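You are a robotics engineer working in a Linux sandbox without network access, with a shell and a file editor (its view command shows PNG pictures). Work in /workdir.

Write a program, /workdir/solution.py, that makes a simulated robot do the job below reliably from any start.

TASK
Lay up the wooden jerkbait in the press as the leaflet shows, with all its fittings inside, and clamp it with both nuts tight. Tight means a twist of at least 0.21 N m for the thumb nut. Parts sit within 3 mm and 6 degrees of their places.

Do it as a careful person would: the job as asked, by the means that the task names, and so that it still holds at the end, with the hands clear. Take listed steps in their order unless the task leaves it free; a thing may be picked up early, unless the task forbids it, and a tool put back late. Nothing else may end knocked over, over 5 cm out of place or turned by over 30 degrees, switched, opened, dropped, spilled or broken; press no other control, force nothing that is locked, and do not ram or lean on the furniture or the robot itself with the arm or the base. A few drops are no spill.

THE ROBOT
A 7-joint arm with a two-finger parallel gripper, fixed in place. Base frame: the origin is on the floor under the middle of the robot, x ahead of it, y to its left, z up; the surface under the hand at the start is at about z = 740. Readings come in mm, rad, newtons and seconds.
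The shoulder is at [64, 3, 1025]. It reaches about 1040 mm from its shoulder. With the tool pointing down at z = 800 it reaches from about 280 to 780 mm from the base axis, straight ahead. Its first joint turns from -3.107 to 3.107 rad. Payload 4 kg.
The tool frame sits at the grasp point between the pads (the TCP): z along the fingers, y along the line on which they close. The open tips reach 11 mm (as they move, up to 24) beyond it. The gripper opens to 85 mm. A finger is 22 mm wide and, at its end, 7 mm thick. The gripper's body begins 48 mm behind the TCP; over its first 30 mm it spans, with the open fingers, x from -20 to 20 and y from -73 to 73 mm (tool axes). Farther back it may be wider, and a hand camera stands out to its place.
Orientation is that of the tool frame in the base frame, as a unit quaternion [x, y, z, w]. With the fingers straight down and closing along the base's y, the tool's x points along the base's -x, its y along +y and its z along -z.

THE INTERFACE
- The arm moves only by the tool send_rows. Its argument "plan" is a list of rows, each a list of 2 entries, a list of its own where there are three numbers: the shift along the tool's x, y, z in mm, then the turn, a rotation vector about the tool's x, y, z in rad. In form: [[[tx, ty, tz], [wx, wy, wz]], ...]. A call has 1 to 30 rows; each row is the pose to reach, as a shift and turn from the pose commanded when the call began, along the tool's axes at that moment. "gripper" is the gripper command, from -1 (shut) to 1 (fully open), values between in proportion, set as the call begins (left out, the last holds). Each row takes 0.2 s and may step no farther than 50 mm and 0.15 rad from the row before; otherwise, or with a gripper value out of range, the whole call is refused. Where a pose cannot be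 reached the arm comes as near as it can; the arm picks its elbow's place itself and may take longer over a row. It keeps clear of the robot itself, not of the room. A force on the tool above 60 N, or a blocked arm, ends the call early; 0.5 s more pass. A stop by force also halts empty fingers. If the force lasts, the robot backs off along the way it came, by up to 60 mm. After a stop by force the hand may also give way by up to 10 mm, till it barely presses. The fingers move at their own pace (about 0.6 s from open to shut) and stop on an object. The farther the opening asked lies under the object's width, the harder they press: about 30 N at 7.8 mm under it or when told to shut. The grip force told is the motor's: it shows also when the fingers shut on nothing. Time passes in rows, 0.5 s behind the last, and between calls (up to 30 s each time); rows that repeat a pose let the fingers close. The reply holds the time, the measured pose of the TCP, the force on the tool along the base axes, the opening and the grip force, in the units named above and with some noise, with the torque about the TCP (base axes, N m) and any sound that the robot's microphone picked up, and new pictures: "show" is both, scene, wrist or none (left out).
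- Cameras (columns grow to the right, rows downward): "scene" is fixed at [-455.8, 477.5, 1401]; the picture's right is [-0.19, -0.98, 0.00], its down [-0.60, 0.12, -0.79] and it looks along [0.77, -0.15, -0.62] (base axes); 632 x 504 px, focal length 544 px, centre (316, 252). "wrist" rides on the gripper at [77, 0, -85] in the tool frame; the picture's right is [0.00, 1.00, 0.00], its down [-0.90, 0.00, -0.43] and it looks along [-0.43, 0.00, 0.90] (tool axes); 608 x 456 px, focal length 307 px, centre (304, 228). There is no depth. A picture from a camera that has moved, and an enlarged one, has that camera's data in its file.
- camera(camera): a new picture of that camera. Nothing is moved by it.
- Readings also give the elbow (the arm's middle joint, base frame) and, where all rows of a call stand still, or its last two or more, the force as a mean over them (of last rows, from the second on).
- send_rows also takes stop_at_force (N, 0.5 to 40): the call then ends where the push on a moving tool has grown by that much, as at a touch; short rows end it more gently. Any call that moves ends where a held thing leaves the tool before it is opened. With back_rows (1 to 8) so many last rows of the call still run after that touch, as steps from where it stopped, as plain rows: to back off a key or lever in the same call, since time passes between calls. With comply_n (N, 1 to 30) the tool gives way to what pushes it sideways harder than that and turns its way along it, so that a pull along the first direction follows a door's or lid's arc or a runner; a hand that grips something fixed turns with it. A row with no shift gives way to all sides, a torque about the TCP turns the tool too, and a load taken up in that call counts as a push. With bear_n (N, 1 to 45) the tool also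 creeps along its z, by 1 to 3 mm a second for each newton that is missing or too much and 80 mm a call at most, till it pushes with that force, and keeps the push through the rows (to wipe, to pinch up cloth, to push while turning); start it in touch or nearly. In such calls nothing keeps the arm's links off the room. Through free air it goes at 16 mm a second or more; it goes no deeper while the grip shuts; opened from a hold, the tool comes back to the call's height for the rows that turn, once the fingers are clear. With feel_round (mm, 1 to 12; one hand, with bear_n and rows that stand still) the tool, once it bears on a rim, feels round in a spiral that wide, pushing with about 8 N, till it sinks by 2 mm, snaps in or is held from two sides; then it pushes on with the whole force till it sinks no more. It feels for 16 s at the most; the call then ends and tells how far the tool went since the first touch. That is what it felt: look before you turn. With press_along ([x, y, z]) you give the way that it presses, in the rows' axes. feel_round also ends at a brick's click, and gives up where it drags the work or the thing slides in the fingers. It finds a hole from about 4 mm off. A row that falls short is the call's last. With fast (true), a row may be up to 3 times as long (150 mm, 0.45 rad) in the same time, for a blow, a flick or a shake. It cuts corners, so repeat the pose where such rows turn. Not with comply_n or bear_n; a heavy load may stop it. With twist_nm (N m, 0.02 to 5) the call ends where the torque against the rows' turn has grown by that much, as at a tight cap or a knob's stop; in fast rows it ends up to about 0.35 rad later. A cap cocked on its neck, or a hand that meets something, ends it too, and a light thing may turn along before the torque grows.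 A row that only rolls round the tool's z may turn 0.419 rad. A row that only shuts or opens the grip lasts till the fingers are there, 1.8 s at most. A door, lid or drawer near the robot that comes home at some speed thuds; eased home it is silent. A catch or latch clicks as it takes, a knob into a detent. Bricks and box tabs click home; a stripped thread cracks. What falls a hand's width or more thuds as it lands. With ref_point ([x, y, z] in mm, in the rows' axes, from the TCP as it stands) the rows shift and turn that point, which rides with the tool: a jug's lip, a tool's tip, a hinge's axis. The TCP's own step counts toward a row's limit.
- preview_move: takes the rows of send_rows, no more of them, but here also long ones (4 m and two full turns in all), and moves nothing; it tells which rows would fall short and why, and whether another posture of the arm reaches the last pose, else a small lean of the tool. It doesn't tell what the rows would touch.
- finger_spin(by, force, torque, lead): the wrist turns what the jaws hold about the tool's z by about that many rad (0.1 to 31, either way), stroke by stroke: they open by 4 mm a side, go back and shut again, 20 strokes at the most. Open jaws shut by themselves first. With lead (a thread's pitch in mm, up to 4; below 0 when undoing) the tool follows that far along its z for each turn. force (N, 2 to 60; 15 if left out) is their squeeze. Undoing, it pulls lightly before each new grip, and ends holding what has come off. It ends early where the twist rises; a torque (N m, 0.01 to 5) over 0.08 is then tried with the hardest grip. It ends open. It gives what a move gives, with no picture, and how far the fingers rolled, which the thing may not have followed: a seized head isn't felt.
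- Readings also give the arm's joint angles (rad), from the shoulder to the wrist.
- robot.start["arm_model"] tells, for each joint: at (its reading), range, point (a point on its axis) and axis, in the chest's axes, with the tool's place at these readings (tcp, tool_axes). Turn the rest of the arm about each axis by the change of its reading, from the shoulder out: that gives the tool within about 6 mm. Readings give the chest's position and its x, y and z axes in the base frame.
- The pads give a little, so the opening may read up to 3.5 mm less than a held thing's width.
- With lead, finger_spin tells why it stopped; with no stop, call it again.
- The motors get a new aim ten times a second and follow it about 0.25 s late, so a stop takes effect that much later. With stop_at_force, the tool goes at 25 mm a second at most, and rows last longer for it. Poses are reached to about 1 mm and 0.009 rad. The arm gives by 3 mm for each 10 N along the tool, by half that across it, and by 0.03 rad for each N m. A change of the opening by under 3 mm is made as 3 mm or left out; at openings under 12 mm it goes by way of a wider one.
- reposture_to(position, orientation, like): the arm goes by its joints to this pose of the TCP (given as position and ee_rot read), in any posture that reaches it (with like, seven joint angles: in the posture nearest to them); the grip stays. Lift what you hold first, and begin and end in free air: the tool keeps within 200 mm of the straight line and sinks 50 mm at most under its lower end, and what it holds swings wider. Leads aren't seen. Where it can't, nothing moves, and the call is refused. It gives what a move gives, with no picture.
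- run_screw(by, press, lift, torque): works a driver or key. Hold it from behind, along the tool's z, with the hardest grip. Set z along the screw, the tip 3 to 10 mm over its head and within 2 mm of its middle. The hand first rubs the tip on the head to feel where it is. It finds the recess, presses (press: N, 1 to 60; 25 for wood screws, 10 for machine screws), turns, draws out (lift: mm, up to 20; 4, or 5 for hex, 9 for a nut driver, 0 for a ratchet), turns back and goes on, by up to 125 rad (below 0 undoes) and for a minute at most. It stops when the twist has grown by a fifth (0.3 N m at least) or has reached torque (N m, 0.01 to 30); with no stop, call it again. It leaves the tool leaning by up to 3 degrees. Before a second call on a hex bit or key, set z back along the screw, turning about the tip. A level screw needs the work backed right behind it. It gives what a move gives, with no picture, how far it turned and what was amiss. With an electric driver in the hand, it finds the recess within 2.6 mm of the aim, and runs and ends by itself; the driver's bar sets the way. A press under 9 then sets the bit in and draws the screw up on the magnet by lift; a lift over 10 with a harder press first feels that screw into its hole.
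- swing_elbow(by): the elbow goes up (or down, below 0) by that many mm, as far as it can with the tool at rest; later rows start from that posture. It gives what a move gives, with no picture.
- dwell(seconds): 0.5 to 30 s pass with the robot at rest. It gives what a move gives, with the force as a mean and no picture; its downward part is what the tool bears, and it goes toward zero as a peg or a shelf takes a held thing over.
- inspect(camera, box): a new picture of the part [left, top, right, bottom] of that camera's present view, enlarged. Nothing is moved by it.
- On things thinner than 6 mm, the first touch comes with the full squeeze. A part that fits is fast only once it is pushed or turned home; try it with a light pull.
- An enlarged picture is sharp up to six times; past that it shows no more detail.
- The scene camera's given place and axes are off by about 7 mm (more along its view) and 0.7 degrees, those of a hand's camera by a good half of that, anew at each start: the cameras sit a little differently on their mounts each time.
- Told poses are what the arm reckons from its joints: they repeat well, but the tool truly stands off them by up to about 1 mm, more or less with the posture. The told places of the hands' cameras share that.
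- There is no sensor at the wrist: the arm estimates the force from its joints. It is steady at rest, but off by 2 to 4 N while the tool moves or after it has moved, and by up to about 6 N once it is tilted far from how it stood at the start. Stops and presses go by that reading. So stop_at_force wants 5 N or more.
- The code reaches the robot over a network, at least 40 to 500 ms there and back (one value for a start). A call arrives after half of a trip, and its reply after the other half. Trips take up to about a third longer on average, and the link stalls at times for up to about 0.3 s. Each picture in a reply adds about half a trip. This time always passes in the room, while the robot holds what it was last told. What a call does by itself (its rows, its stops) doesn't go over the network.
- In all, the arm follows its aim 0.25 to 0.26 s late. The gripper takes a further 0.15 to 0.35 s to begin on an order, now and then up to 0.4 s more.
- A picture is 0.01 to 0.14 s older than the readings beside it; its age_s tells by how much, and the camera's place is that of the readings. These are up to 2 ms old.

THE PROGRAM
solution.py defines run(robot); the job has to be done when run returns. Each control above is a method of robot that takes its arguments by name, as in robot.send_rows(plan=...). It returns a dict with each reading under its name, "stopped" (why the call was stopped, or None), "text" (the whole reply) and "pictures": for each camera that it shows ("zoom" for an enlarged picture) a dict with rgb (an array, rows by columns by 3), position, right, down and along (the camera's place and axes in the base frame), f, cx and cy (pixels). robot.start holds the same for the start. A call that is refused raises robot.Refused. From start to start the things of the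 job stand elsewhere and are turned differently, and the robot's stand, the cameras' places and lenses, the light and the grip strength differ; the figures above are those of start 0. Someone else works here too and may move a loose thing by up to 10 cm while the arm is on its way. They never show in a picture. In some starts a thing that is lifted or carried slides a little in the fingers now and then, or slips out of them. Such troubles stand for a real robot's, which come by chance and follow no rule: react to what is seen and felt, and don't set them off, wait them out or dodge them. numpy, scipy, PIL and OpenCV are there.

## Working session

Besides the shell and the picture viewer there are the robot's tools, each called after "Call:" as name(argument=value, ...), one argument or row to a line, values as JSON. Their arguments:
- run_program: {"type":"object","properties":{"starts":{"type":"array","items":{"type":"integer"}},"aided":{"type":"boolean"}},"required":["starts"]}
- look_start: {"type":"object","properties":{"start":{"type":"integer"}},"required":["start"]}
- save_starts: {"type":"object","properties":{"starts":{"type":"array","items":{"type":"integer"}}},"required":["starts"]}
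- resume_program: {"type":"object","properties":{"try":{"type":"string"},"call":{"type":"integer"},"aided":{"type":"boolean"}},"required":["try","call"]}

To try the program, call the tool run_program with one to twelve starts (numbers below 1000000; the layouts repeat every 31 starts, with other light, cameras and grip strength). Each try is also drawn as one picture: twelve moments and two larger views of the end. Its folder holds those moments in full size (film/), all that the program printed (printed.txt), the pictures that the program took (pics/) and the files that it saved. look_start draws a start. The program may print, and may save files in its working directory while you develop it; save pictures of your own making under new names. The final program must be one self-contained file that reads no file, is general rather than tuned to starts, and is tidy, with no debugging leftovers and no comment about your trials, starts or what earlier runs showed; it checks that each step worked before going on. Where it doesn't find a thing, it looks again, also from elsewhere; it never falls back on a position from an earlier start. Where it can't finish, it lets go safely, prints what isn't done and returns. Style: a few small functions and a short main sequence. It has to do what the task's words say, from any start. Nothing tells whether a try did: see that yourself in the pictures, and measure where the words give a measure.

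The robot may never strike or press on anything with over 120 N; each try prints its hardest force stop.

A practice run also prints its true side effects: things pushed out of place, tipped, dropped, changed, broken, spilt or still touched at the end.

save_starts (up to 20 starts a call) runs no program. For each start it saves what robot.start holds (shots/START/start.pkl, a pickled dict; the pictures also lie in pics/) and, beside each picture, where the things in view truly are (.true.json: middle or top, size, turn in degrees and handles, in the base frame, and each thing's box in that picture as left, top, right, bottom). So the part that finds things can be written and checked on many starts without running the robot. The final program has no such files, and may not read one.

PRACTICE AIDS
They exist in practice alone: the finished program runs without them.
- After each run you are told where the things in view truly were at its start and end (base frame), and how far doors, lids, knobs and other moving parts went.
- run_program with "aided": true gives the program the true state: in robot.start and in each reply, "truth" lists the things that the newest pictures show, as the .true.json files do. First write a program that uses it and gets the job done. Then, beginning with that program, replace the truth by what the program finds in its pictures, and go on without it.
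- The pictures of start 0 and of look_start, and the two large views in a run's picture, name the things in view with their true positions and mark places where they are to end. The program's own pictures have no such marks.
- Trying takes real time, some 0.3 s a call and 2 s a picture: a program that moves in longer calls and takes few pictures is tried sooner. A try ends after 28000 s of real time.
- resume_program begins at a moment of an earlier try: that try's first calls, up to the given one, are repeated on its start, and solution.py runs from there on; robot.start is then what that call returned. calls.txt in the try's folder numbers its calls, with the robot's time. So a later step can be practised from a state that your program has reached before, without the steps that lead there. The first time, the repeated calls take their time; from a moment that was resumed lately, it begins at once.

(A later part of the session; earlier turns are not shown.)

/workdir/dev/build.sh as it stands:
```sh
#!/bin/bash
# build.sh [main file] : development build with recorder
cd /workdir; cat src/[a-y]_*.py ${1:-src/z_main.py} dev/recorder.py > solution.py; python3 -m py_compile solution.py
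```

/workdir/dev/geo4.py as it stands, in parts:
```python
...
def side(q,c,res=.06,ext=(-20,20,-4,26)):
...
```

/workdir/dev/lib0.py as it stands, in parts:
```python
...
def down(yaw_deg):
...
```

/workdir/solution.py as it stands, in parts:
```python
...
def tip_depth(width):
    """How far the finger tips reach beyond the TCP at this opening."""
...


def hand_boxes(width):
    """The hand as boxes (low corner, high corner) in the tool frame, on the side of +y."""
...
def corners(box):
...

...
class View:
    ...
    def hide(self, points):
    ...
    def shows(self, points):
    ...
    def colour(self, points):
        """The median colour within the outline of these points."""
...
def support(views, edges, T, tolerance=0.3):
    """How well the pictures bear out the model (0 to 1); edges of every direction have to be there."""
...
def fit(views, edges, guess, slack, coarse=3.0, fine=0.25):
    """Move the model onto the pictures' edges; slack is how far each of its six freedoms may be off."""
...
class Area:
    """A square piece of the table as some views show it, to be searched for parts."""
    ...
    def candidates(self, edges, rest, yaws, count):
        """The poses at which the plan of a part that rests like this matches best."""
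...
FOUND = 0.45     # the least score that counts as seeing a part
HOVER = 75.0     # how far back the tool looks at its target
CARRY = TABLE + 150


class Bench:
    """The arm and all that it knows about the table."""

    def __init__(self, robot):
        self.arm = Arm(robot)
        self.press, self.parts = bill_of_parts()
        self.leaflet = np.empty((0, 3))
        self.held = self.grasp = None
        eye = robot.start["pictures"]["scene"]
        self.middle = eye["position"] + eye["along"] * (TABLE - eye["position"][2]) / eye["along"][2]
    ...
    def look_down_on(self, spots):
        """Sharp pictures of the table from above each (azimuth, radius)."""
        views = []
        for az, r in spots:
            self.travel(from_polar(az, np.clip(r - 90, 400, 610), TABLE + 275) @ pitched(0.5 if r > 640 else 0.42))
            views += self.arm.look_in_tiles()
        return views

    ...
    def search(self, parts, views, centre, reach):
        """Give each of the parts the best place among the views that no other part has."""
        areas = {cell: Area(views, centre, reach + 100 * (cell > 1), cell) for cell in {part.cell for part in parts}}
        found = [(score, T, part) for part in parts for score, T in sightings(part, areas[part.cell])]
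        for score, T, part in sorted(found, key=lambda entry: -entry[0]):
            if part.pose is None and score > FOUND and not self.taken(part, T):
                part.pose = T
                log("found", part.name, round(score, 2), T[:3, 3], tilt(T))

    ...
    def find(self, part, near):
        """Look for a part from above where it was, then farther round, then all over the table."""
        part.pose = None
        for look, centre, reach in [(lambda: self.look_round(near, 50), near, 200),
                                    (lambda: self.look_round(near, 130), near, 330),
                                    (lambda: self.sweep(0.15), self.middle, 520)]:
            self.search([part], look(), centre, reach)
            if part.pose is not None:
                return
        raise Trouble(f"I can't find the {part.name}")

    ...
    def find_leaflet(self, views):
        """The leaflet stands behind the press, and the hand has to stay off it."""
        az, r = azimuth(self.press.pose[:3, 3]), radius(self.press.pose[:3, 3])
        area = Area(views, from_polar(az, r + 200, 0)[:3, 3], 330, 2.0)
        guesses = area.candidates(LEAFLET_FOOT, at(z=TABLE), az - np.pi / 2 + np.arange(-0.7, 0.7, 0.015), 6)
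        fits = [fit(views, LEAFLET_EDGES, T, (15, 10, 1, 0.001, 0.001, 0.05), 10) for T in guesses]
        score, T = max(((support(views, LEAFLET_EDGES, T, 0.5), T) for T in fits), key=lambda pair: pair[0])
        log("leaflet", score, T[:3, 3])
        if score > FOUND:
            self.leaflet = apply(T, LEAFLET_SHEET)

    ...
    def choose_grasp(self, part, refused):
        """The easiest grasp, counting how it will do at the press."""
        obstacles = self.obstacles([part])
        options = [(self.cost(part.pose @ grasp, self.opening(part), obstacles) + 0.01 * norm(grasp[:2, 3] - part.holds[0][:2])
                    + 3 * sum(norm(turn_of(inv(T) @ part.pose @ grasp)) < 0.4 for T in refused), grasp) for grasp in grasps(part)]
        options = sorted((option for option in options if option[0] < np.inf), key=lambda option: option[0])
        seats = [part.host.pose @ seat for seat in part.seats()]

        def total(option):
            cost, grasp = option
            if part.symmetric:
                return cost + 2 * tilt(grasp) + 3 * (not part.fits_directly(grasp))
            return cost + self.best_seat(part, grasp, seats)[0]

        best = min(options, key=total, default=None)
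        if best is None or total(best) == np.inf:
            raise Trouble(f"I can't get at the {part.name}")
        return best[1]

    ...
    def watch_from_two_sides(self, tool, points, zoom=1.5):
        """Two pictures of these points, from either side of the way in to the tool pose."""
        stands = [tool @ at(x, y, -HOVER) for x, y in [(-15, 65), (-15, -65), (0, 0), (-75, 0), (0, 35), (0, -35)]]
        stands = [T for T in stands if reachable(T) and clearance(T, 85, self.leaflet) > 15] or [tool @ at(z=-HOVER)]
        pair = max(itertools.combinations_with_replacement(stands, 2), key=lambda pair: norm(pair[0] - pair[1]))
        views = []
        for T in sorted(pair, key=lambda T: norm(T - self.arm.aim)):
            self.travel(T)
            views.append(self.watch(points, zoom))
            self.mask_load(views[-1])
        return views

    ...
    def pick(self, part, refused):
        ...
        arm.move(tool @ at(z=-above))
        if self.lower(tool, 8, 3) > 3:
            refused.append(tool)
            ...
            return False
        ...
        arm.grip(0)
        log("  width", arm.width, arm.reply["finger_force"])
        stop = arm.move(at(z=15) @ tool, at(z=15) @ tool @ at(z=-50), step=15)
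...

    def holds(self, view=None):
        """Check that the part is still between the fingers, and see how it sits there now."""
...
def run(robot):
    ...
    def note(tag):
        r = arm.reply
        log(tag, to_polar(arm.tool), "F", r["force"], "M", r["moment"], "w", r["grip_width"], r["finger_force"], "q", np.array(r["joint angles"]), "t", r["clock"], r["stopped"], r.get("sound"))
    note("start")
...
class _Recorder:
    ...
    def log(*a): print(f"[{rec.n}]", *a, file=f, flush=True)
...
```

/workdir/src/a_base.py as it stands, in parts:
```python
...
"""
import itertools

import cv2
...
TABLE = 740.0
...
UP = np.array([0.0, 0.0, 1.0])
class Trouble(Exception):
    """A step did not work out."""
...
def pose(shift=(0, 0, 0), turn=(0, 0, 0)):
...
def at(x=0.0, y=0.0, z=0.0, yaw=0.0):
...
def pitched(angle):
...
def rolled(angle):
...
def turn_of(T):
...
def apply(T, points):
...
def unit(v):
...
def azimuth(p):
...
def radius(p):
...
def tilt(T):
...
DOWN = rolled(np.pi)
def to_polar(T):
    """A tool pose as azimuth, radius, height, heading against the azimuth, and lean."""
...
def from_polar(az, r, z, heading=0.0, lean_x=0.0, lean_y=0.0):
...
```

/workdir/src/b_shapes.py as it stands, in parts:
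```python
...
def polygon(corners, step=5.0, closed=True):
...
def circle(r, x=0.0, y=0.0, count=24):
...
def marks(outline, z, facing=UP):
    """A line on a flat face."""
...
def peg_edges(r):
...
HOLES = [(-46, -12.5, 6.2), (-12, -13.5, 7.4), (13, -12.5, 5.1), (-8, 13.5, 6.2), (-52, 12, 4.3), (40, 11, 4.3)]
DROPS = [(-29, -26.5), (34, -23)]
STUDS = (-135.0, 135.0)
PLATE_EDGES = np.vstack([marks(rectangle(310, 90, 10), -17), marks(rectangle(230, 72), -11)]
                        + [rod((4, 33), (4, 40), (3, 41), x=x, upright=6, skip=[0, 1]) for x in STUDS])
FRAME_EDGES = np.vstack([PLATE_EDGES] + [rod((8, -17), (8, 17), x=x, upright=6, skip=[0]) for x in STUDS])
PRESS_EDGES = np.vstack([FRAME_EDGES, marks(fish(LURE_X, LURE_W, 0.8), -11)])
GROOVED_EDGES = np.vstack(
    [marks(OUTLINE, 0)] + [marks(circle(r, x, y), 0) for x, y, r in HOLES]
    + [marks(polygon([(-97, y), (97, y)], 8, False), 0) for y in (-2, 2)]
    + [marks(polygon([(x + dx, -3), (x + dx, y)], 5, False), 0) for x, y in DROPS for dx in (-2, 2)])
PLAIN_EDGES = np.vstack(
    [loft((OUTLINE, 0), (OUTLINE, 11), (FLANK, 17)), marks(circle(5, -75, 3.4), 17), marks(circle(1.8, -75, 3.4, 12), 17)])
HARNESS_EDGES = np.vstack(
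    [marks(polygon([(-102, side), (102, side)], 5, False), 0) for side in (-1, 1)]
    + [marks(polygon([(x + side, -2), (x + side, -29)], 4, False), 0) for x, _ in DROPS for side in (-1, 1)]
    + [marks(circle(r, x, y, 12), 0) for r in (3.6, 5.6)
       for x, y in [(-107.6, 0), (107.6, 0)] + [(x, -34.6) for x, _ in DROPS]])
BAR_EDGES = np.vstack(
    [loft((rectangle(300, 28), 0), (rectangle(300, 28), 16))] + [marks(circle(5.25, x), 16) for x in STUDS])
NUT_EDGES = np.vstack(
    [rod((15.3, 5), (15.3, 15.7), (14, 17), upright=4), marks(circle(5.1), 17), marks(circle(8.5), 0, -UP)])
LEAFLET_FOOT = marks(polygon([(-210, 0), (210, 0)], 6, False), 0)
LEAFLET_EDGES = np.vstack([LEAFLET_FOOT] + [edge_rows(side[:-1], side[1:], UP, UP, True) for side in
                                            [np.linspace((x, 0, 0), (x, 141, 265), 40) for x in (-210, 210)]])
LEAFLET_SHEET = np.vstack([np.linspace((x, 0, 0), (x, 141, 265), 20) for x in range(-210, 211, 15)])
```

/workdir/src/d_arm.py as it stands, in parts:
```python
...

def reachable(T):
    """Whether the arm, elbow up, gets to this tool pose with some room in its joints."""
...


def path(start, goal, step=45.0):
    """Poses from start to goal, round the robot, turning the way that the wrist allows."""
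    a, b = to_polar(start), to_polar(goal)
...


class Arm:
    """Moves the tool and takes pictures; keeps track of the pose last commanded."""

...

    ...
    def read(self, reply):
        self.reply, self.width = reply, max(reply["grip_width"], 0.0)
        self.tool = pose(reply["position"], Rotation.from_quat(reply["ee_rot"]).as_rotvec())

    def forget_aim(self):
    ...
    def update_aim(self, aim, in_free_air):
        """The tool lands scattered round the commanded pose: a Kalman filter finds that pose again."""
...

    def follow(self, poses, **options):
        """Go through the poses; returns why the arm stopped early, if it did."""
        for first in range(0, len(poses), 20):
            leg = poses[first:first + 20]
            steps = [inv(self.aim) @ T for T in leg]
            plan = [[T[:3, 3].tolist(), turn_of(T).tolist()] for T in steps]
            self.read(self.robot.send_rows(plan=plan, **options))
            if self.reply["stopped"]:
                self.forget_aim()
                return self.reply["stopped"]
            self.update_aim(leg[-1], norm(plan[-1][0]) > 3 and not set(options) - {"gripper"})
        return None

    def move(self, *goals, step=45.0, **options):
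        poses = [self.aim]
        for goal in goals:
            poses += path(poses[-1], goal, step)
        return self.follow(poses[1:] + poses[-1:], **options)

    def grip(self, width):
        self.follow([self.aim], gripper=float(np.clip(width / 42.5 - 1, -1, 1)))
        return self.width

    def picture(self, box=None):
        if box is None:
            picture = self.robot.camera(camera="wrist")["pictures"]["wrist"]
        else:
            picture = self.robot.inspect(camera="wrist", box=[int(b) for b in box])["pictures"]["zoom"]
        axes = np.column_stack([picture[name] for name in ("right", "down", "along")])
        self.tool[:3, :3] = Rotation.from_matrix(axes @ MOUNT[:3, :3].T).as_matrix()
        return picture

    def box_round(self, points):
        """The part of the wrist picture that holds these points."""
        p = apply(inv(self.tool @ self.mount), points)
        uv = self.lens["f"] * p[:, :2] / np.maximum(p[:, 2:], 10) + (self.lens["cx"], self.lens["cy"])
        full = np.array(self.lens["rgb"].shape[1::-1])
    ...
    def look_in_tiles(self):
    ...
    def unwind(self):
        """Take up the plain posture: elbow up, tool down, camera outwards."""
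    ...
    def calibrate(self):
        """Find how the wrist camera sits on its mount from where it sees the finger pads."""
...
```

View /workdir/dev/t1.png

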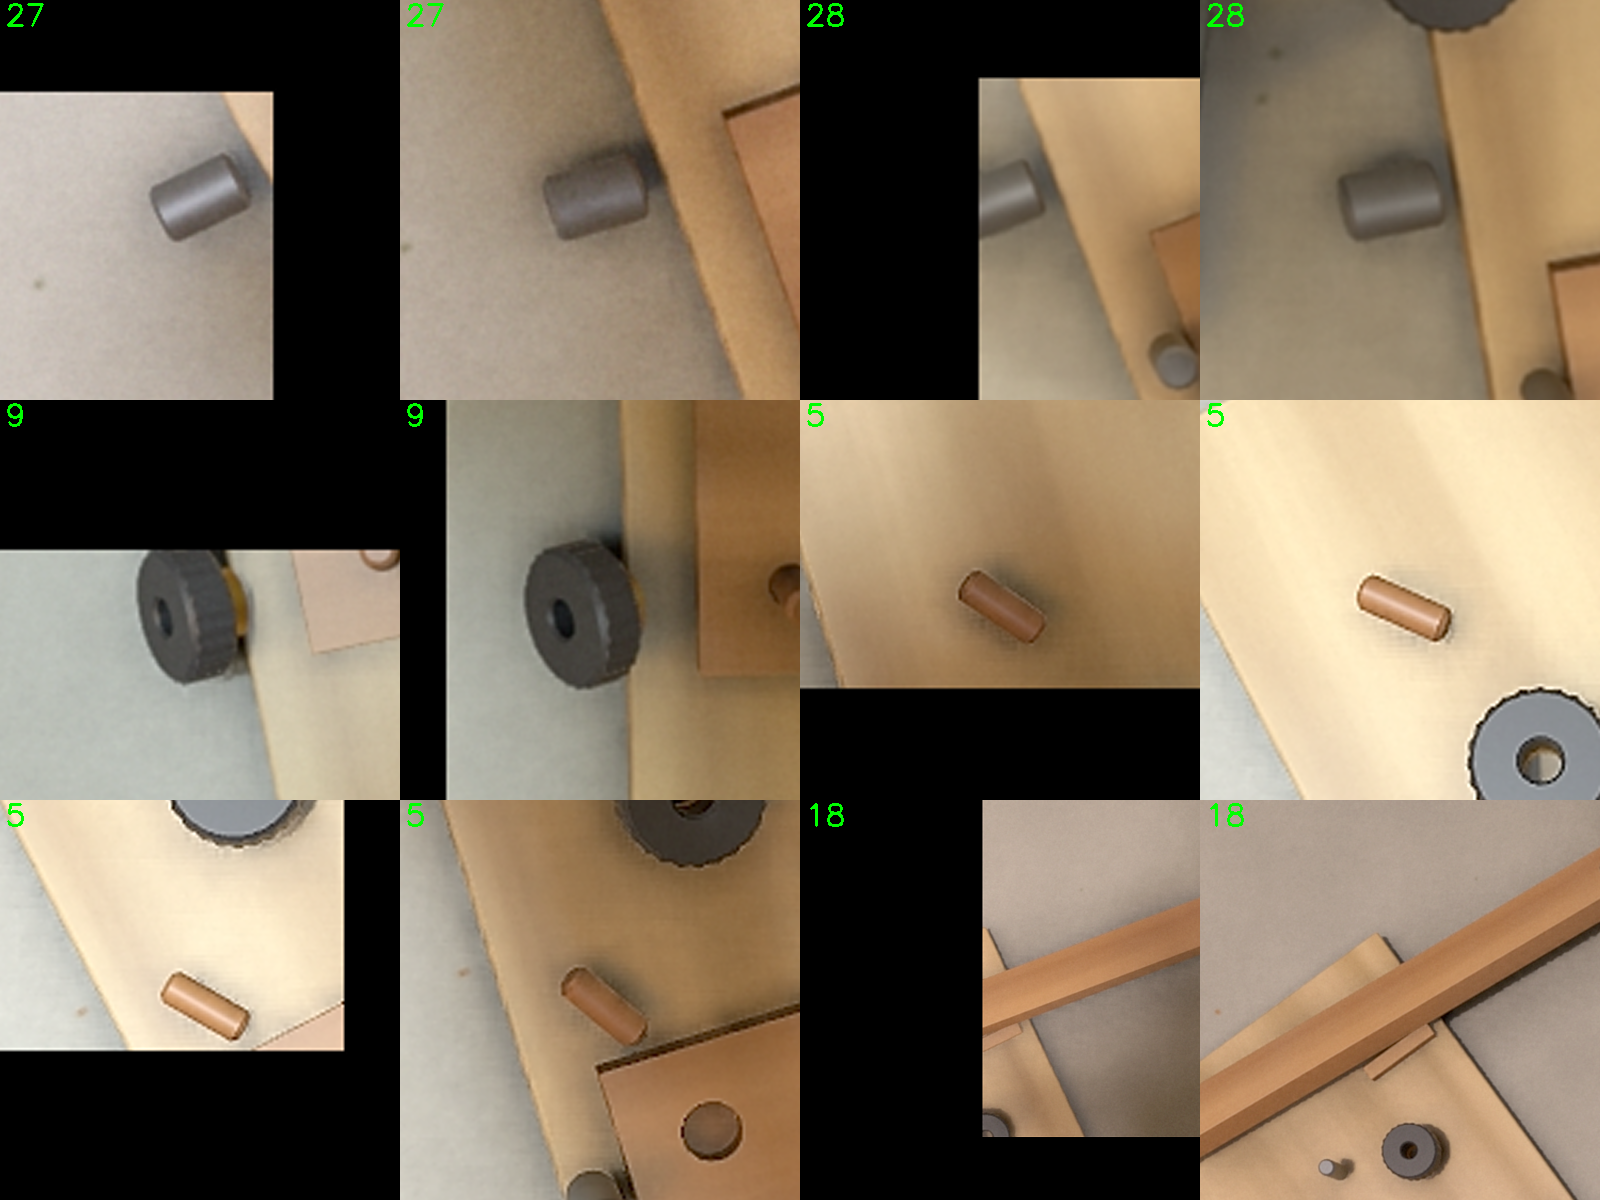

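```bash
cd /workdir && cp -r src src_old1 && python3 - <<'E'
import re
def sub(path, old, new):
    s=open(path).read(); assert s.count(old)==1,(path,old,s.count(old)); open(path,'w').write(s.replace(old,new))
sub('src/a_base.py','import itertools\n','import contextlib\nimport itertools\n')
sub('src/b_shapes.py','''HARNESS_EDGES = np.vstack(
    [marks(polygon([(-102, side), (102, side)], 5, False), 0) for side in (-1, 1)]
    + [marks(polygon([(x + side, -2), (x + side, -29)], 4, False), 0) for x, _ in DROPS for side in (-1, 1)]
    + [marks(circle(r, x, y, 12), 0) for r in (3.6, 5.6)
       for x, y in [(-107.6, 0), (107.6, 0)] + [(x, -34.6) for x, _ in DROPS]])
''','''EYELET_EDGES = np.vstack([marks(circle(r, x, y, 12), 0.8) for r in (3.6, 5.6)
                          for x, y in [(-107.6, 0), (107.6, 0)] + [(x, -34.6) for x, _ in DROPS]])
HARNESS_EDGES = np.vstack(
    [EYELET_EDGES] + [marks(polygon([(-102, side), (102, side)], 5, False), 0.8) for side in (-1, 1)]
    + [marks(polygon([(x + side, -2), (x + side, -29)], 4, False), 0.8) for x, _ in DROPS for side in (-1, 1)])
''')
s=open('src/d_arm.py').read()
a=s.index('    def follow('); b=s.index('    def picture(')
s=s[:a]+'''    def follow(self, poses, **options):
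        """Go through the poses; True if the force or twist limit that was asked for ended the move."""
        for first in range(0, max(len(poses) - 1, 1), 24):
            leg = poses[first:first + 25]
            plan = [[T[:3, 3].tolist(), turn_of(T).tolist()] for T in inv(self.aim) @ leg]
            try:
                self.read(self.robot.send_rows(plan=plan, **options))
            except self.robot.Refused as refusal:
                raise Trouble(f"a move was refused: {refusal}") from None
            stop, miss = self.reply["stopped"], inv(leg[-1]) @ self.tool
            if stop or norm(miss[:3, 3]) > 12 or norm(turn_of(miss)) > 0.1:
                self.forget_aim()
                if stop and "asked" in stop:
                    return True
                raise Trouble(stop or "the arm fell short")
            self.update_aim(leg[-1], norm(plan[-1][0]) > 3 and not set(options) - {"gripper"})
        return False

    def move(self, *goals, step=45.0, **options):
        poses = [self.aim]
        for goal in goals:
            poses += path(poses[-1], goal, step)
        return self.follow(poses[1:] + poses[-1:], **options)

    def feel_to(self, goal, force, step=1.5):
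        """Go gently to the pose; returns how far short of it the tool ends."""
        self.move(goal, step=step, stop_at_force=force)
        short = (goal[:3, 3] - self.tool[:3, 3]) @ unit(goal[:3, 2] - UP)
        log("  feel", self.reply["stopped"] and "stop", "short", round(short, 2), self.reply["force"])
        return short

    def grip(self, width):
        self.follow([self.aim], gripper=float(np.clip(width / 42.5 - 1, -1, 1)))
        return self.width

'''+s[b:]
s=s.replace('''    """Poses from start to goal, round the robot, turning the way that the wrist allows."""''','''    """Poses from start to goal on an arc round the robot, turning the way that the wrist allows."""''')
s=s.replace('''class Arm:''','''def above(tool, x=0.0, y=0.0):
    """The pose from which the tool looks at its target and sets off for it."""
    return at(z=HOVER * (1 + tool[2, 2])) @ tool @ at(x, y, -HOVER)


class Arm:''')
s=s.replace('''def reachable(T):''','''HOVER = 75.0


def reachable(T):''')
open('src/d_arm.py','w').write(s)
E
cat > src/e_parts.py <<'E'
# ---------------------------------------------------------------- the parts

def turns(count, span=2 * np.pi):
    return np.arange(count) * span / count


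class Part:
    """A thing on the table: its shape, how it may rest, how to hold it and where it belongs."""

    symmetric = False                           # about its own z axis
    cell = 2.0                                  # the grain of the search for it
    least = 0.45                                # the least score that counts as seeing it
    slack = (8, 8, 5, 0.05, 0.08, 0.1)          # how far a guess of its pose may be off
    slide = (3, 0.3, 3, 0.005, 0.08, 0.005)     # how it may slide between the fingers
    tint = None                                 # log of red over green
    release = -0.5                              # how far above its seat the hand brings it

    def __init__(self, name, edges, heights, width=0.0, holds=(), floor=0.0, host=None, seat=at(), entry=0.0, deck=0.0):
        self.name, self.edges, self.points = name, edges, edges[:, :3]
        self.rests = [(at(z=TABLE + z), turns(180)) for z in heights]
        self.width = width                      # between the fingers
        self.holds = holds                      # points to aim the fingers at
        self.floor = floor                      # how low on it the finger tips may go
        self.host, self.seat = host, seat
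        self.entry = entry                      # how far above its seat it starts to go in
        self.deck = deck                        # how low on the host the finger tips may go
        self.landmarks = host and host.edges    # the host's edges that guide it in
        self.showing = edges                    # its own edges that tell whether it is in
        self.pose, self.last_seen, self.placed = None, None, False
        self.misses, self.bad_grasps = [], []

    def lose(self, near):
        self.pose, self.last_seen = None, near

    def equal_poses(self):
        return [self.pose]

    def seats(self):
        return [self.seat]

    def approaches(self, T):
        """Turns of the tool against the part, which lies at T."""
        return [at(yaw=yaw) @ DOWN @ pitched(a) for yaw in (0, np.pi) for a in (0, 0.15, -0.15, 0.3, -0.3, 0.42, 0.52)]

    def grasp(self, T, hold, turn):
        """The tool pose in the part's frame that is as deep as the floor allows."""
        grasp = at(*hold) @ turn @ at(z=-tip_depth(self.width))
        return grasp @ at(z=(self.floor - lowest_finger(grasp, self.width)) / grasp[2, 2])

    def tool_at(self, seat, grasp, height=None):
        """The tool pose with the part at this height over its seat, by default where it is let go."""
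        if height is None:
            height = max(self.deck + 0.5 - lowest_finger(seat @ grasp, self.width), self.release)
        return self.host.pose @ at(z=height) @ seat @ grasp

    def offset(self):
        """How far its farthest point is from where it belongs."""
        T = inv(self.host.pose) @ self.pose
        points = [(0, 0, -10), (0, 0, 10)] if self.symmetric else self.points
        return min(norm(apply(T, points) - apply(seat, points), axis=1).max() for seat in self.seats())


class Harness(Part):
    slide = (3, 0.3, 1, 0.3, 0.08, 0.005)

    def seats(self):
        return [self.seat @ rolled(-a) for a in np.arange(0, 0.6, 0.1)]

    def approaches(self, T):
        return [at(yaw=yaw) @ DOWN @ rolled(a) @ pitched(b)
                for yaw in (0, np.pi) for a in np.arange(-0.6, 0.61, 0.1) for b in (0, 0.15)]

    def grasp(self, T, hold, turn):
        return at(*hold) @ turn @ at(z=-self.floor - tip_depth(self.width))


class Bar(Part):
    def seats(self):
        return [self.seat, self.seat @ at(yaw=np.pi)]


class Round(Part):
    """A part that is the same all round, and may have fallen over."""

    symmetric, cell = True, 1.0
    slack = (4, 4, 4, 0.15, 0.15, 0.001)
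    slide = (0.7, 0.3, 1.5, 0.005, 0.08, 0.001)

    def seats(self):
        return [self.seat @ at(yaw=yaw) for yaw in turns(24)]

    def approaches(self, T):
        if T[2, 2] > 0.97:
            return [at(yaw=yaw) @ DOWN @ pitched(a) for yaw in turns(24) for a in (0, 0.12, 0.25, 0.4)]
        uphill = np.arctan2(T[2, 1], T[2, 0])
        return [at(yaw=uphill + yaw) @ DOWN @ pitched(a) for yaw in (0, np.pi) for a in np.arange(-0.8, 1.25, 0.1)]

    def grasp(self, T, hold, turn):
        """A part that has fallen is taken with the fingers' corners, just above what it lies on."""
        if T[2, 2] > 0.97:
            return super().grasp(T, hold, turn)
        grasp = at(*hold) @ turn @ at(-3 * turn[2, 0], 0, 8 - tip_depth(self.width))
        ground = apply(T, self.points)[:, 2].min() + 0.7
        return grasp @ at(z=-max((self.points[:, 2].min() + 3.5 - lowest_finger(grasp, self.width)) / -grasp[2, 2],
                                 (ground - lowest_finger(T @ grasp, self.width)) / max(-(T @ grasp)[2, 2], 0.1), 0))


class Peg(Round):
    def __init__(self, name, r, tint, host, hole):
        super().__init__(name, peg_edges(r), (), 2 * r, [(0, 0, 5)], 0, host, at(*hole[:2], 2), 8)
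        self.tint, self.showing = tint, self.edges[self.points[:, 2] > 0]
        self.rests = ([(at(z=TABLE + z + 10), [0]) for z in (0, 9, 15, 26)]
                      + [(at(z=TABLE + z + r) @ pitched(np.pi / 2), turns(12, np.pi)) for z in (0, 9, 18, 32)]
                      + [(at(z=TABLE + z + 9) @ pitched(0.9), turns(16)) for z in (0, 9)])

    def equal_poses(self):
        return [self.pose, self.pose @ DOWN]


class Nut(Round):
    release = 7.0

    def __init__(self, name, host, x):
        super().__init__(name, NUT_EDGES, (), 30.6, [(0, 0, 11)], 4.5, host, at(x, 0, 33), 8, 33)
        self.tint, self.landmarks = 0.03, PLATE_EDGES
        self.rests = ([(at(z=TABLE + z), [0]) for z in (0, 9, 15, 68)]
                      + [(at(z=TABLE + z + 14) @ pitched(a) @ at(z=-9), turns(16)) for z in (0, 9) for a in (0.5, 1, 1.57)])

    def on_stud(self):
        T = inv(self.host.pose @ self.seat) @ self.pose
        return norm(T[:2, 3]) < 3 and T[2, 3] < self.entry + 1 and T[2, 2] > 0.99


def bill_of_parts():
    """The press, and the parts in the order of the leaflet."""
    press = Part("press", PRESS_EDGES, [32])
    press.least = 0.3
    grooved = Part("grooved half", GROOVED_EDGES, [22], 53.6, [(x, 0, -5) for x in (-10, -25, 0)], -9.5, press, at(), 6, -11)
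    harness = Harness("wire harness", HARNESS_EDGES, [22, 6], 2, [(x, 0, 0) for x in (2, -46, 50)], -3.5, grooved, at(z=-2), 4)
    harness.showing = EYELET_EDGES
    pegs = [Peg(name, hole[2] - gap, tint, grooved, hole) for (name, gap, tint), hole in zip(
        [("medium weight", 0.4, 0.08), ("large weight", 0.4, 0.08), ("small weight", 0.4, 0.1),
         ("rattle", 0.4, 1.2), ("head dowel", 0.3, 0.52), ("tail dowel", 0.3, 0.52)], HOLES)]
    plain = Part("plain half", PLAIN_EDGES, [6], 53.6, [(x, 0, 7) for x in (-5, 0, -10)], 2.5, grooved, at(), 12)
    bar = Bar("clamp bar", BAR_EDGES, [12], 28, [(x, 0, 9) for x in (62, -62, 75, -75, 45, -45)], 3, press, at(z=17), 24, 17)
    bar.landmarks = FRAME_EDGES
    nuts = [Nut(f"{end} nut", press, x) for end, x in zip(("head", "tail"), STUDS)]
    return press, [grooved, harness, *pegs, plain, bar, *nuts]


def likeness(part, views, T, tolerance=0.3, edges=None):
    """How much the pictures look like this part at this pose."""
    edges = part.edges if edges is None else edges
    score = support(views, edges, T, tolerance)
    if part.tint is not None and score > 0.25:
        core = apply(T, (edges[:, :3] + edges[:, :3].mean(0)) / 2)
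        colours = [colour for colour in (view.colour(core) for view in views) if colour is not None]
        red, green, _ = np.median(colours, axis=0) if colours else (1, 1, 1)
        score -= max(abs(np.log(red / green) - part.tint) - 0.1 - 0.15 * part.tint, 0)
    return score


def levelled(T):
    return pose(T[:3, 3], turn_of(pose(turn=np.cross(T[:3, 2], UP)) @ T))


def refine(part, views, guess, edges=None):
    """The best score and pose near the guess; the part lies level unless the pictures say otherwise."""
    edges = part.edges if edges is None else edges
    fits = [(0.0, fit(views, edges, guess, part.slack, coarse)) for coarse in (1.0, 2.5 * part.cell)]
    level = np.array(part.slack) * (1, 1, 1, 0.02, 0.02, 1)
    fits += [(0.04, fit(views, edges, levelled(T), level, 1.0)) for _, T in fits if T[2, 2] > 0.99]
    scored = [(likeness(part, views, T, edges=edges), bonus, T) for bonus, T in fits]
    score, _, T = max(scored, key=lambda entry: entry[0] + entry[1])
    return score, T


def sightings(part, area):
    """Fitted poses of the part within the area, each with its score."""
    guesses = [(T, [view for view in area.views if view.shows(apply(T, part.points[::7]))])
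               for rest, yaws in part.rests for T in area.candidates(part.edges, rest, yaws, 20)]
    guesses.sort(key=lambda guess: -likeness(part, guess[1], guess[0], part.cell))
    for T, views in guesses[:12 if part.symmetric else 6]:
        T = fit(views, part.edges, T, part.slack, 2 * part.cell)
        score = likeness(part, views, T, 0.25 * part.cell) * (1 if len(views) > 1 else 0.7)
        yield score - 0.1 * sum(norm(T[:2, 3] - miss[:2]) < 8 for miss in part.misses), T


def regauge(part, view, tool, grasp):
    """The grasp as this view shows it, in case the part has slid between the fingers."""
    spin = at(yaw=np.arctan2(grasp[1, 1], grasp[0, 1]) - np.pi / 2) if part.symmetric else at()
    pinch, rest = tool @ at(z=tip_depth(part.width) - 6), at(z=6 - tip_depth(part.width)) @ inv(grasp) @ spin
    still = fit([view], part.edges, pinch @ rest, part.slide, 1.5)
    slid = [fit([view], part.edges, pinch @ at(z=z) @ pitched(a) @ rest, np.array(part.slide) * (3, 1, 2, 1, 2, 1))
            for z in (0, 4) for a in (-0.2, 0, 0.2)]
    T = max([still] + slid, key=lambda T: support([view], part.edges, T) + 0.08 * (T is still))
    log("  in hand", round(support([view], part.edges, still), 2), round(support([view], part.edges, T), 2), "moved", (inv(tool) @ T)[:3, 3] - inv(grasp)[:3, 3], turn_of(inv(tool) @ T @ inv(spin) @ grasp) * 1000)
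    return spin @ inv(T) @ tool


def clearance(tool, width, obstacles):
    """How far the hand stays from the nearest of these points."""
    points = apply(inv(tool), obstacles[norm(obstacles - tool[:3, 3], axis=1) < 330])
    points[:, 1] = abs(points[:, 1])
    boxes = hand_boxes(width)
    boxes[:2, 0, 1] = 0
    outside = np.maximum(boxes[:, :1] - points, points - boxes[:, 1:])
    return (norm(np.maximum(outside, 0), axis=2) + np.minimum(outside.max(2), 0)).min(initial=99)


def lowest_finger(tool, width):
    """The height of the lowest point of the finger tips, whose corners are rounded by 5 mm."""
    centres = [(x, y, tip_depth(width) - 5) for x in (-6, 6) for y in (-width / 2 - 5, width / 2 + 5)]
    return apply(tool, centres)[:, 2].min() - 5


def lowest_body(tool):
    return min(apply(tool, corners(box) * (1, side, 1))[:, 2].min() for box in hand_boxes(40)[3:] for side in (1, -1))


def grasps(part, T):
    """The tool poses in the part's frame that have it well between the pads."""
    for hold, turn in itertools.product(part.holds, part.approaches(T)):
        grasp = part.grasp(T, hold, turn)
        if (T @ grasp)[2, 2] < -0.4 and apply(inv(grasp), hold)[2] < tip_depth(part.width) - 0.5:
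            yield grasp


def awkwardness(tool, width, obstacles):
    """What speaks against working at this tool pose; infinite if it can't be done."""
    if not all(reachable(T) for T in (tool, at(z=20) @ tool, above(tool))) or lowest_body(tool) < TABLE + 22:
        return np.inf
    gap, heading = clearance(tool, width, obstacles), abs(to_polar(tool)[3])
    if gap < 0.3:
        return np.inf
    return 3 * tilt(tool) + 2 * tilt(tool) ** 2 + 0.1 * heading + 2 * max(heading - 2.2, 0) + 6 / (gap + 1)


E
cat > src/f_job.py <<'E'
# ---------------------------------------------------------------- the job

CARRY = TABLE + 140     # the height of the TCP on the way
IN_PLACE = 2.5          # how far off its seat a part may look
LEAD = 1.25             # of the studs' thread
TWIST = 0.3             # N m on the nuts


class Bench:
    """The arm and all that it knows about the table."""

    def __init__(self, robot):
        self.arm = Arm(robot)
        self.press, self.parts = bill_of_parts()
        self.leaflet = np.empty((0, 3))
        self.held = self.grasp = self.taken_at = None
        eye = robot.start["pictures"]["scene"]
        self.middle = eye["position"] + eye["along"] * (TABLE - eye["position"][2]) / eye["along"][2]

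    # ------------------------------------------------------------ moving and looking

    def travel(self, goal):
        """Up, across over everything on the table, and down."""
        ends = []
        if norm(goal[:3, 3] - self.arm.aim[:3, 3]) > 170 or norm(turn_of(inv(goal) @ self.arm.aim)) > 0.3:
            for T in (self.arm.aim, goal):
                up = at(z=max(CARRY - T[2, 3], 0)) @ T
                while not reachable(up) and radius(up[:3, 3]) > 600:
                    up = from_polar(*(to_polar(up) - (0, 15, 0, 0, 0, 0)))
                ends.append(up)
        self.arm.move(*ends, goal)

    def past_load(self, view):
        """Blank out of a view what the hand holds."""
        if self.held and not isinstance(self.held, Harness):
            points = self.held.points
            view.hide(apply(self.arm.tool @ inv(self.grasp), points + 1.5 * unit(points - points.mean(0))))
        return view

    def watch(self, points, zoom=1.5):
        centre = points.mean(0)
        return self.arm.look(self.arm.box_round(np.vstack([centre + (points - centre) * zoom, centre - 18, centre + 18])))

    def watch_from_two_sides(self, tool, points, zoom=1.5):
        """Two pictures of these points, from either side of the way in to the tool pose."""
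        stands = [above(tool, x, y) for x, y in [(-15, 65), (-15, -65), (-75, 0), (0, 35), (0, -35)]]
        obstacles = self.obstacles([self.held])
        stands = [T for T in stands if reachable(T) and clearance(T, 85, obstacles) > 12] + [above(tool)]
        pair = max(itertools.combinations_with_replacement(stands, 2), key=lambda pair: norm(pair[0] - pair[1]))
        views = []
        for T in sorted(pair, key=lambda T: norm(T - self.arm.aim)):
            self.travel(T)
            views.append(self.past_load(self.watch(points, zoom)))
        return views

    def look_down_on(self, spots):
        """Sharp pictures of the table from above each (azimuth, radius)."""
        views = []
        for az, r in spots:
            self.travel(from_polar(az, np.clip(r - 90, 400, 610), TABLE + 275) @ pitched(0.5 if r > 640 else 0.42))
            views += [self.past_load(view) for view in self.arm.look_in_tiles()]
        return views

    def sweep(self, shift=0.0):
        az = azimuth(self.middle) + shift
        return self.look_down_on([(az + turn, r) for turn, r in
                                  [(0.87, 660), (0.44, 620), (0, 580), (-0.38, 600), (-0.77, 580)]])

    def look_round(self, centre, spread):
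        az, r = azimuth(centre), radius(centre)
        return self.look_down_on([(az - spread / r, r + spread), (az + spread / r, r + spread), (az, r - spread)])

    # ------------------------------------------------------------ finding

    def search(self, parts, views, centre, reach):
        """Give each of the parts the best place among the views that no other part has."""
        areas = {cell: Area(views, centre, reach + 100 * (cell > 1), cell) for cell in {part.cell for part in parts}}
        found = [(score, T, part) for part in parts for score, T in sightings(part, areas[part.cell])]
        for score, T, part in sorted(found, key=lambda entry: -entry[0]):
            if part.pose is None and score > part.least and not self.taken(part, T):
                part.pose = T
                log("found", part.name, round(score, 2), T[:3, 3], round(tilt(T), 2))

    def taken(self, part, T):
        rivals = [other for other in self.parts if other.pose is not None and part is not self.press
                  and other.symmetric == part.symmetric and (other.symmetric or not other.placed)]
        return any(norm(other.pose[:3, 3] - T[:3, 3]) < (other.width + part.width) / 2.5 for other in rivals)

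    def find(self, part):
        """Look for a part from above where it was, then farther round, then all over the table."""
        near = self.middle if part.last_seen is None else part.last_seen
        log("find", part.name, near)
        for look, centre, reach in [(lambda: self.look_round(near, 50), near, 200),
                                    (lambda: self.look_round(near, 130), near, 330),
                                    (lambda: self.sweep(0.15), self.middle, 520)]:
            self.search([part], look(), centre, reach)
            if part.pose is not None:
                return
        raise Trouble(f"I can't find the {part.name}")

    def survey(self):
        """Find the press, the leaflet and the parts; the small ones lie between the bar and the press."""
        self.arm.unwind()
        self.travel(from_polar(azimuth(self.middle), 440, TABLE + 260))
        self.arm.calibrate()
        views = self.sweep()
        self.search([self.press] + [part for part in self.parts if not part.symmetric], views, self.middle, 520)
        bar = next(part for part in self.parts if isinstance(part, Bar))
        for part in (self.press, bar):
            if part.pose is None:
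                self.find(part)
        self.find_leaflet(views)
        fittings = bar.pose[:3, 3] + 110 * unit(self.press.pose[:3, 3] - bar.pose[:3, 3])
        small = [part for part in self.parts if part.symmetric]
        for part in small:
            part.lose(fittings)
        self.search(small, views[8:] + self.look_round(fittings, 60), fittings, 280)

    def find_leaflet(self, views):
        """The leaflet stands behind the press, and the hand has to stay off it."""
        az, r = azimuth(self.press.pose[:3, 3]), radius(self.press.pose[:3, 3])
        area = Area(views, from_polar(az, r + 200, 0)[:3, 3], 330, 2.0)
        guesses = area.candidates(LEAFLET_FOOT, at(z=TABLE), az - np.pi / 2 + np.arange(-0.7, 0.7, 0.015), 6)
        fits = [fit(views, LEAFLET_EDGES, T, (15, 10, 1, 0.001, 0.001, 0.05), 10) for T in guesses]
        score, T = max(((support(views, LEAFLET_EDGES, T, 0.5), T) for T in fits), key=lambda pair: pair[0])
        log("leaflet", round(score, 2), T[:3, 3])
        if score > Part.least:
            self.leaflet = apply(T, LEAFLET_SHEET)

    def confirm(self, part, views, edges=None):
        """Correct where a part is thought to be, or give its place up if the views don't show it there."""
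        score, T = refine(part, views, part.pose, edges)
        log("  confirm", part.name, round(score, 2), "shift", T[:3, 3] - part.pose[:3, 3], "at", T[:3, 3], "tilt", round(tilt(T), 3))
        if score < part.least or likeness(part, views[-1:], T, edges=edges) < 0.4 * score:
            part.misses.append(part.pose[:3, 3])
            part.lose(part.pose[:3, 3])
            raise Trouble(f"the {part.name} is not where I expected it")
        part.pose = T

    def locate_host(self, part, views):
        """Measure the press, with all that is in it, by the edges round the part's seat."""
        host = part.host
        score, T = refine(host, views, host.pose, part.landmarks)
        log("  host", host.name, round(score, 2), "shift", T[:3, 3] - host.pose[:3, 3], "at", T[:3, 3], "tilt", round(tilt(T), 3))
        if score > host.least:
            self.shift_press(T @ inv(host.pose))
        return score > host.least

    def shift_press(self, change):
        for part in [self.press] + [part for part in self.parts if part.placed]:
            part.pose = change @ part.pose

    def find_press_again(self):
        """With the lure in it the press looks the same from both ends; it has turned the shorter way."""
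        press, before = self.press, self.press.pose
        press.lose(before[:3, 3])
        try:
            self.find(press)
            change = press.pose @ inv(before)
        finally:
            press.pose = before
        if change[0, 0] < 0 and self.parts[0].placed:
            change = change @ before @ at(yaw=np.pi) @ inv(before)
        self.shift_press(change)

    # ------------------------------------------------------------ planning

    def obstacles(self, but):
        return np.vstack([self.leaflet] + [apply(part.pose, part.points) for part in [self.press] + self.parts
                                           if part.pose is not None and part not in but])

    def best_seat(self, part, grasp):
        """Of the ways in which the part may go in, the easiest with this grasp, and its awkwardness."""
        obstacles = self.obstacles([part, part.host]) if isinstance(part, Peg) else self.leaflet
        return min(((awkwardness(part.tool_at(seat, grasp), part.width + 5, obstacles), seat) for seat in part.seats()),
                   key=lambda pair: pair[0])

    def choose_grasp(self, part):
        """The easiest grasp, counting how it will do at the press."""
        obstacles, at_press, best = self.obstacles([part]), {}, (np.inf, None, None)
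        for T in part.equal_poses():
            for grasp in grasps(part, T):
                cost = awkwardness(T @ grasp, opening(part), obstacles) + 0.01 * norm(grasp[:2, 3] - part.holds[0][:2])
                cost += 3 * sum(norm(inv(bad) @ T @ grasp - np.diag([1, 1, 1, 1])) < 12 and
                                norm(turn_of(inv(bad) @ T @ grasp)) < 0.4 for bad in part.bad_grasps)
                if cost < best[0]:
                    kind = (grasp[2] if part.symmetric else grasp).round(2).tobytes()
                    if kind not in at_press:
                        at_press[kind] = self.best_seat(part, grasp)[0]
                    best = min(best, (cost + at_press[kind], T, grasp), key=lambda option: option[0])
        if best[0] == np.inf:
            raise Trouble(f"I can't get at the {part.name}")
        _, part.pose, grasp = best
        return grasp

    # ------------------------------------------------------------ picking and placing

    def pick(self, part):
        arm = self.arm
        grasp = self.choose_grasp(part)
        log("pick", part.name, to_polar(part.pose @ grasp), "grasp", grasp[:3, 3], round(tilt(grasp), 2), np.array(arm.reply["joint angles"]))
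        arm.grip(opening(part) if part.symmetric else 85)
        views = self.watch_from_two_sides(part.pose @ grasp, apply(part.pose, part.points))
        self.confirm(part, views)
        grasp = self.choose_grasp(part)
        body = apply(inv(grasp), part.points)
        close = at(z=body[abs(body[:, 0]) < 25, 2].min() - tip_depth(part.width) - 8)
        self.travel(above(part.pose @ grasp))
        arm.move(part.pose @ grasp @ close, gripper=opening(part) / 42.5 - 1)
        self.confirm(part, views + [self.watch(apply(part.pose, part.points))])
        tool = part.pose @ grasp
        arm.move(tool @ close)
        if arm.feel_to(tool, 8, 3) > (4 if isinstance(part, Harness) else 2):
            part.bad_grasps.append(tool)
            raise Trouble(f"the fingers don't get down beside the {part.name}")
        self.grasp, self.taken_at = inv(part.pose) @ arm.tool, arm.aim
        self.grasp[:3, 3] -= self.grasp[:3, 1] * (self.grasp[:3, 3] @ self.grasp[:3, 1])
        arm.grip(0)
        log("  width", arm.width, arm.reply["finger_force"])
        if not self.grips(part):
            part.bad_grasps.append(tool)
            raise Trouble(f"the fingers have missed the {part.name}")
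        self.held = part
        if arm.move(at(z=15) @ tool, step=5, stop_at_force=15):
            raise Trouble(f"the {part.name} is stuck")
        arm.move(above(tool), step=25)

    def grips(self, part):
        return max(part.width - 3.6, 0.3 * part.width) < self.arm.width < part.width + 1.5

    def check_load(self, *also):
        """See that the part is still in the hand, and how it sits there; returns the view."""
        part, arm = self.held, self.arm
        if not self.grips(part):
            raise Trouble(f"the {part.name} has left the fingers")
        view = self.watch(np.vstack([apply(arm.tool @ inv(self.grasp), part.points), *also]))
        self.grasp = regauge(part, view, arm.tool, self.grasp)
        return self.past_load(view)

    def line_up(self, part):
        """Carry the part to the press and look at its seat; returns the seat and the views."""
        for _ in range(3):
            cost, seat = self.best_seat(part, self.grasp)
            if cost == np.inf:
                raise Trouble(f"I can't reach the place of the {part.name} with this grasp")
            tool, target = part.tool_at(seat, self.grasp, part.entry), apply(part.host.pose @ seat, part.points)
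            log("place", part.name, to_polar(tool))
            views = self.watch_from_two_sides(tool, target, 4 if part.symmetric else 1.5)
            if self.locate_host(part, views):
                return seat, views
            self.find_press_again()
        raise Trouble(f"I can't make out the place of the {part.name}")

    def place(self, part):
        """Put the part in; where it meets a rim, look again and try a little to either side."""
        arm = self.arm
        seat, views = self.line_up(part)
        self.check_load()
        arm.move(above(part.tool_at(seat, self.grasp, part.entry)), part.tool_at(seat, self.grasp, part.entry + 25))
        for nudge in (0, 0, 1.5, -1.5):
            arm.move(part.tool_at(seat, self.grasp, part.entry + 8), step=8)
            self.locate_host(part, views + [self.check_load(apply(part.host.pose @ seat, part.points))])
            aimed = seat @ at(*nudge * unit(np.cross(self.grasp[:3, 1], UP)))
            arm.move(part.tool_at(aimed, self.grasp, part.entry + 3))
            if arm.feel_to(part.tool_at(aimed, self.grasp), 10) < 2.7:
                if isinstance(part, Nut):
                    self.start_on_thread(part)
                return self.let_go()
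        raise Trouble(f"the {part.name} won't go in")

    def let_go(self):
        part, arm = self.held, self.arm
        part.pose, self.held = arm.tool @ inv(self.grasp), None
        arm.grip(max(part.width + 5, 13))
        arm.move(at(z=15) @ arm.aim, above(arm.aim), step=15)

    def check(self, part):
        """Look whether the part sits in its place."""
        seat = min((part.host.pose @ seat for seat in part.seats()), key=lambda T: norm(T - part.pose))
        middle = seat[:3, 3]
        tool = from_polar(azimuth(middle), radius(middle) - 10, middle[2] + 30) @ pitched(0.3 + 0.15 * (radius(middle) > 720))
        views = self.watch_from_two_sides(tool, apply(seat, part.points), 3 if part.symmetric else 1.2)
        self.locate_host(part, views)
        guesses = [part.pose, part.host.pose @ part.seat @ at(yaw=np.pi * (part.pose[:3, 0] @ part.host.pose[:3, 0] < 0 and isinstance(part, Bar)))]
        part.pose = max(guesses, key=lambda T: refine(part, views, T, part.showing)[0])
        self.confirm(part, views, part.showing)
        log("CHECK", part.name, round(part.offset(), 2), (inv(part.host.pose @ part.seat) @ part.pose)[:3, 3])
        return part.offset() < IN_PLACE

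    # ------------------------------------------------------------ the nuts

    def stroke(self, nut, poses):
        """Turn the nut through these tool poses, following its thread; returns how far, and whether it got tight."""
        arm, start = self.arm, self.arm.tool
        room = max((inv(nut.host.pose @ nut.seat) @ nut.pose)[2, 3], 0)
        stopped = arm.follow([at(z=-min(LEAD * 0.14 * k / (2 * np.pi), room)) @ T for k, T in enumerate(poses)], twist_nm=TWIST)
        angle = -turn_of(arm.tool @ inv(start))[2]
        nut.pose = at(z=-min(LEAD * angle / (2 * np.pi), room)) @ nut.pose
        log("  stroke", round(angle, 2), stopped, round(room, 1), arm.width, np.array(arm.reply["joint angles"][:3]))
        return stopped and angle < 0.45

    def start_on_thread(self, nut):
        grasp, obstacles = self.grasp, self.leaflet
        nut.pose = at(z=-1) @ self.arm.tool @ inv(grasp)
        poses = (at(*nut.pose[:3, 3], -a) @ at(*-nut.pose[:3, 3]) @ nut.pose @ grasp for a in np.arange(0, 1.3, 0.14))
        self.stroke(nut, list(itertools.takewhile(lambda T: reachable(T) and clearance(T, 40, obstacles) > 5, poses)) or [self.arm.aim])

    def tighten(self, nut):
        """Run the nut down, stroke by stroke, until it has twice stopped the wrist with the twist asked for."""
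        arm = self.arm
        nut.pose = nut.host.pose @ nut.seat @ at(z=(inv(nut.host.pose @ nut.seat) @ nut.pose)[2, 3])

        def arc(pitch):
            centre = at(*nut.pose[:3, 3], azimuth(nut.pose[:3, 3]))
            grasp = nut.grasp(centre, nut.holds[0], DOWN @ pitched(pitch))
            return [T for T in (centre @ at(yaw=a) @ grasp for a in np.arange(1.26, -1.3, -0.14)) if reachable(T)]

        pitch = max((0, 0.15, 0.3, 0.42), key=lambda pitch: len(arc(pitch)) - 12 * pitch)
        poses = arc(pitch)
        if len(poses) < 5:
            raise Trouble(f"I have no room to turn the {nut.name}")
        arm.grip(nut.width + 10)
        self.travel(above(poses[len(poses) // 2]))
        if arm.feel_to(poses[len(poses) // 2], 8, 8) > 3:
            raise Trouble(f"the fingers don't get down beside the {nut.name}")
        stalls = 0
        for _ in range(8 + 400 // len(poses)):
            poses = arc(pitch)
            self.swing_to(poses, 0)
            arm.grip(0)
            if not self.grips(nut):
                raise Trouble(f"the {nut.name} is not on its stud")
            stalls = stalls + 1 if self.stroke(nut, poses) else 0
            arm.grip(nut.width + 10)
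            if stalls == 2:
                self.swing_to(poses, len(poses) // 2)
                return arm.move(above(arm.aim), step=25)
        raise Trouble(f"the {nut.name} doesn't get tight")

    def swing_to(self, poses, goal):
        """Go along an arc of poses, from the nearest one to the one with this index."""
        here = int(np.argmin([norm(turn_of(inv(T) @ self.arm.aim)) for T in poses]))
        self.arm.follow([poses[k] for k in np.linspace(here, goal, abs(goal - here) + 1).round().astype(int)] + [poses[goal]])

    # ------------------------------------------------------------ the steps of the leaflet

    def install(self, part):
        """Bring the part into its place and see that it is there."""
        if part.pose is None:
            self.find(part)
        if part.offset() > IN_PLACE and not (isinstance(part, Nut) and part.on_stud()):
            self.pick(part)
            self.place(part)
        if isinstance(part, Nut):
            self.tighten(part)
        if not self.check(part):
            raise Trouble(f"the {part.name} does not sit in its place")
        part.placed = True

    def recover(self):
        """Lay what is still held back where it came from, open the hand and rise."""
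        arm, part = self.arm, self.held
        if part and self.grips(part):
            with contextlib.suppress(Trouble):
                arm.move(at(z=25) @ arm.aim, step=10)
                self.travel(above(self.taken_at))
                arm.move(at(z=15) @ self.taken_at)
                arm.feel_to(self.taken_at, 8)
                self.let_go()
        if self.held:
            self.held = None
            part.lose(arm.tool[:3, 3])
        with contextlib.suppress(Trouble):
            arm.grip(max(arm.width + 5, 14))
            if arm.aim[2, 3] < CARRY - 40:
                arm.move(at(z=15) @ arm.aim, above(arm.aim), step=15)
        if abs(arm.reply["joint angles"][2]) > 1.2 or not reachable(arm.aim):
            arm.unwind()

    def persist(self, step, *arguments, attempts=8):
        """Do a step, starting it afresh after any trouble."""
        for attempt in range(attempts):
            try:
                return step(*arguments)
            except Trouble as trouble:
                log("TROUBLE", trouble)
                self.recover()
                if attempt == attempts - 1:
                    raise

    def withdraw(self):
        with contextlib.suppress(Trouble):
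            self.travel(from_polar(azimuth(self.arm.aim[:3, 3]), 430, TABLE + 280))


def opening(part):
    return max(part.width + (9 if part.symmetric else 12), 14)


E
cat > src/z_main.py <<'E'
def run(robot):
    bench = Bench(robot)
    try:
        bench.persist(bench.survey, attempts=2)
        for part in bench.parts:
            bench.persist(bench.install, part)
        bench.persist(bench.tighten, bench.parts[-2], attempts=2)
        print("The jerkbait is laid up and both nuts are tight.")
    except Trouble as trouble:
        left = [part.name for part in bench.parts if not part.placed]
        print(f"Stopped: {trouble}. Not done: {', '.join(left) or 'the last check of the nuts'}.")
    bench.withdraw()
E
dev/build.sh; wc -l solution.py; grep -n "def __init__" -A8 src/d_arm.py | head -20
```

```text
1231 solution.py
38:    def __init__(self, robot):
39-        self.robot, self.mount = robot, MOUNT
40-        self.lens = robot.start["pictures"]["wrist"]
41-        self.read(robot.start)
42-        self.forget_aim()
43-
44-    def read(self, reply):
45-        self.reply, self.width = reply, max(reply["grip_width"], 0.0)
46-        self.tool = pose(reply["position"], Rotation.from_quat(reply["ee_rot"]).as_rotvec())
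```

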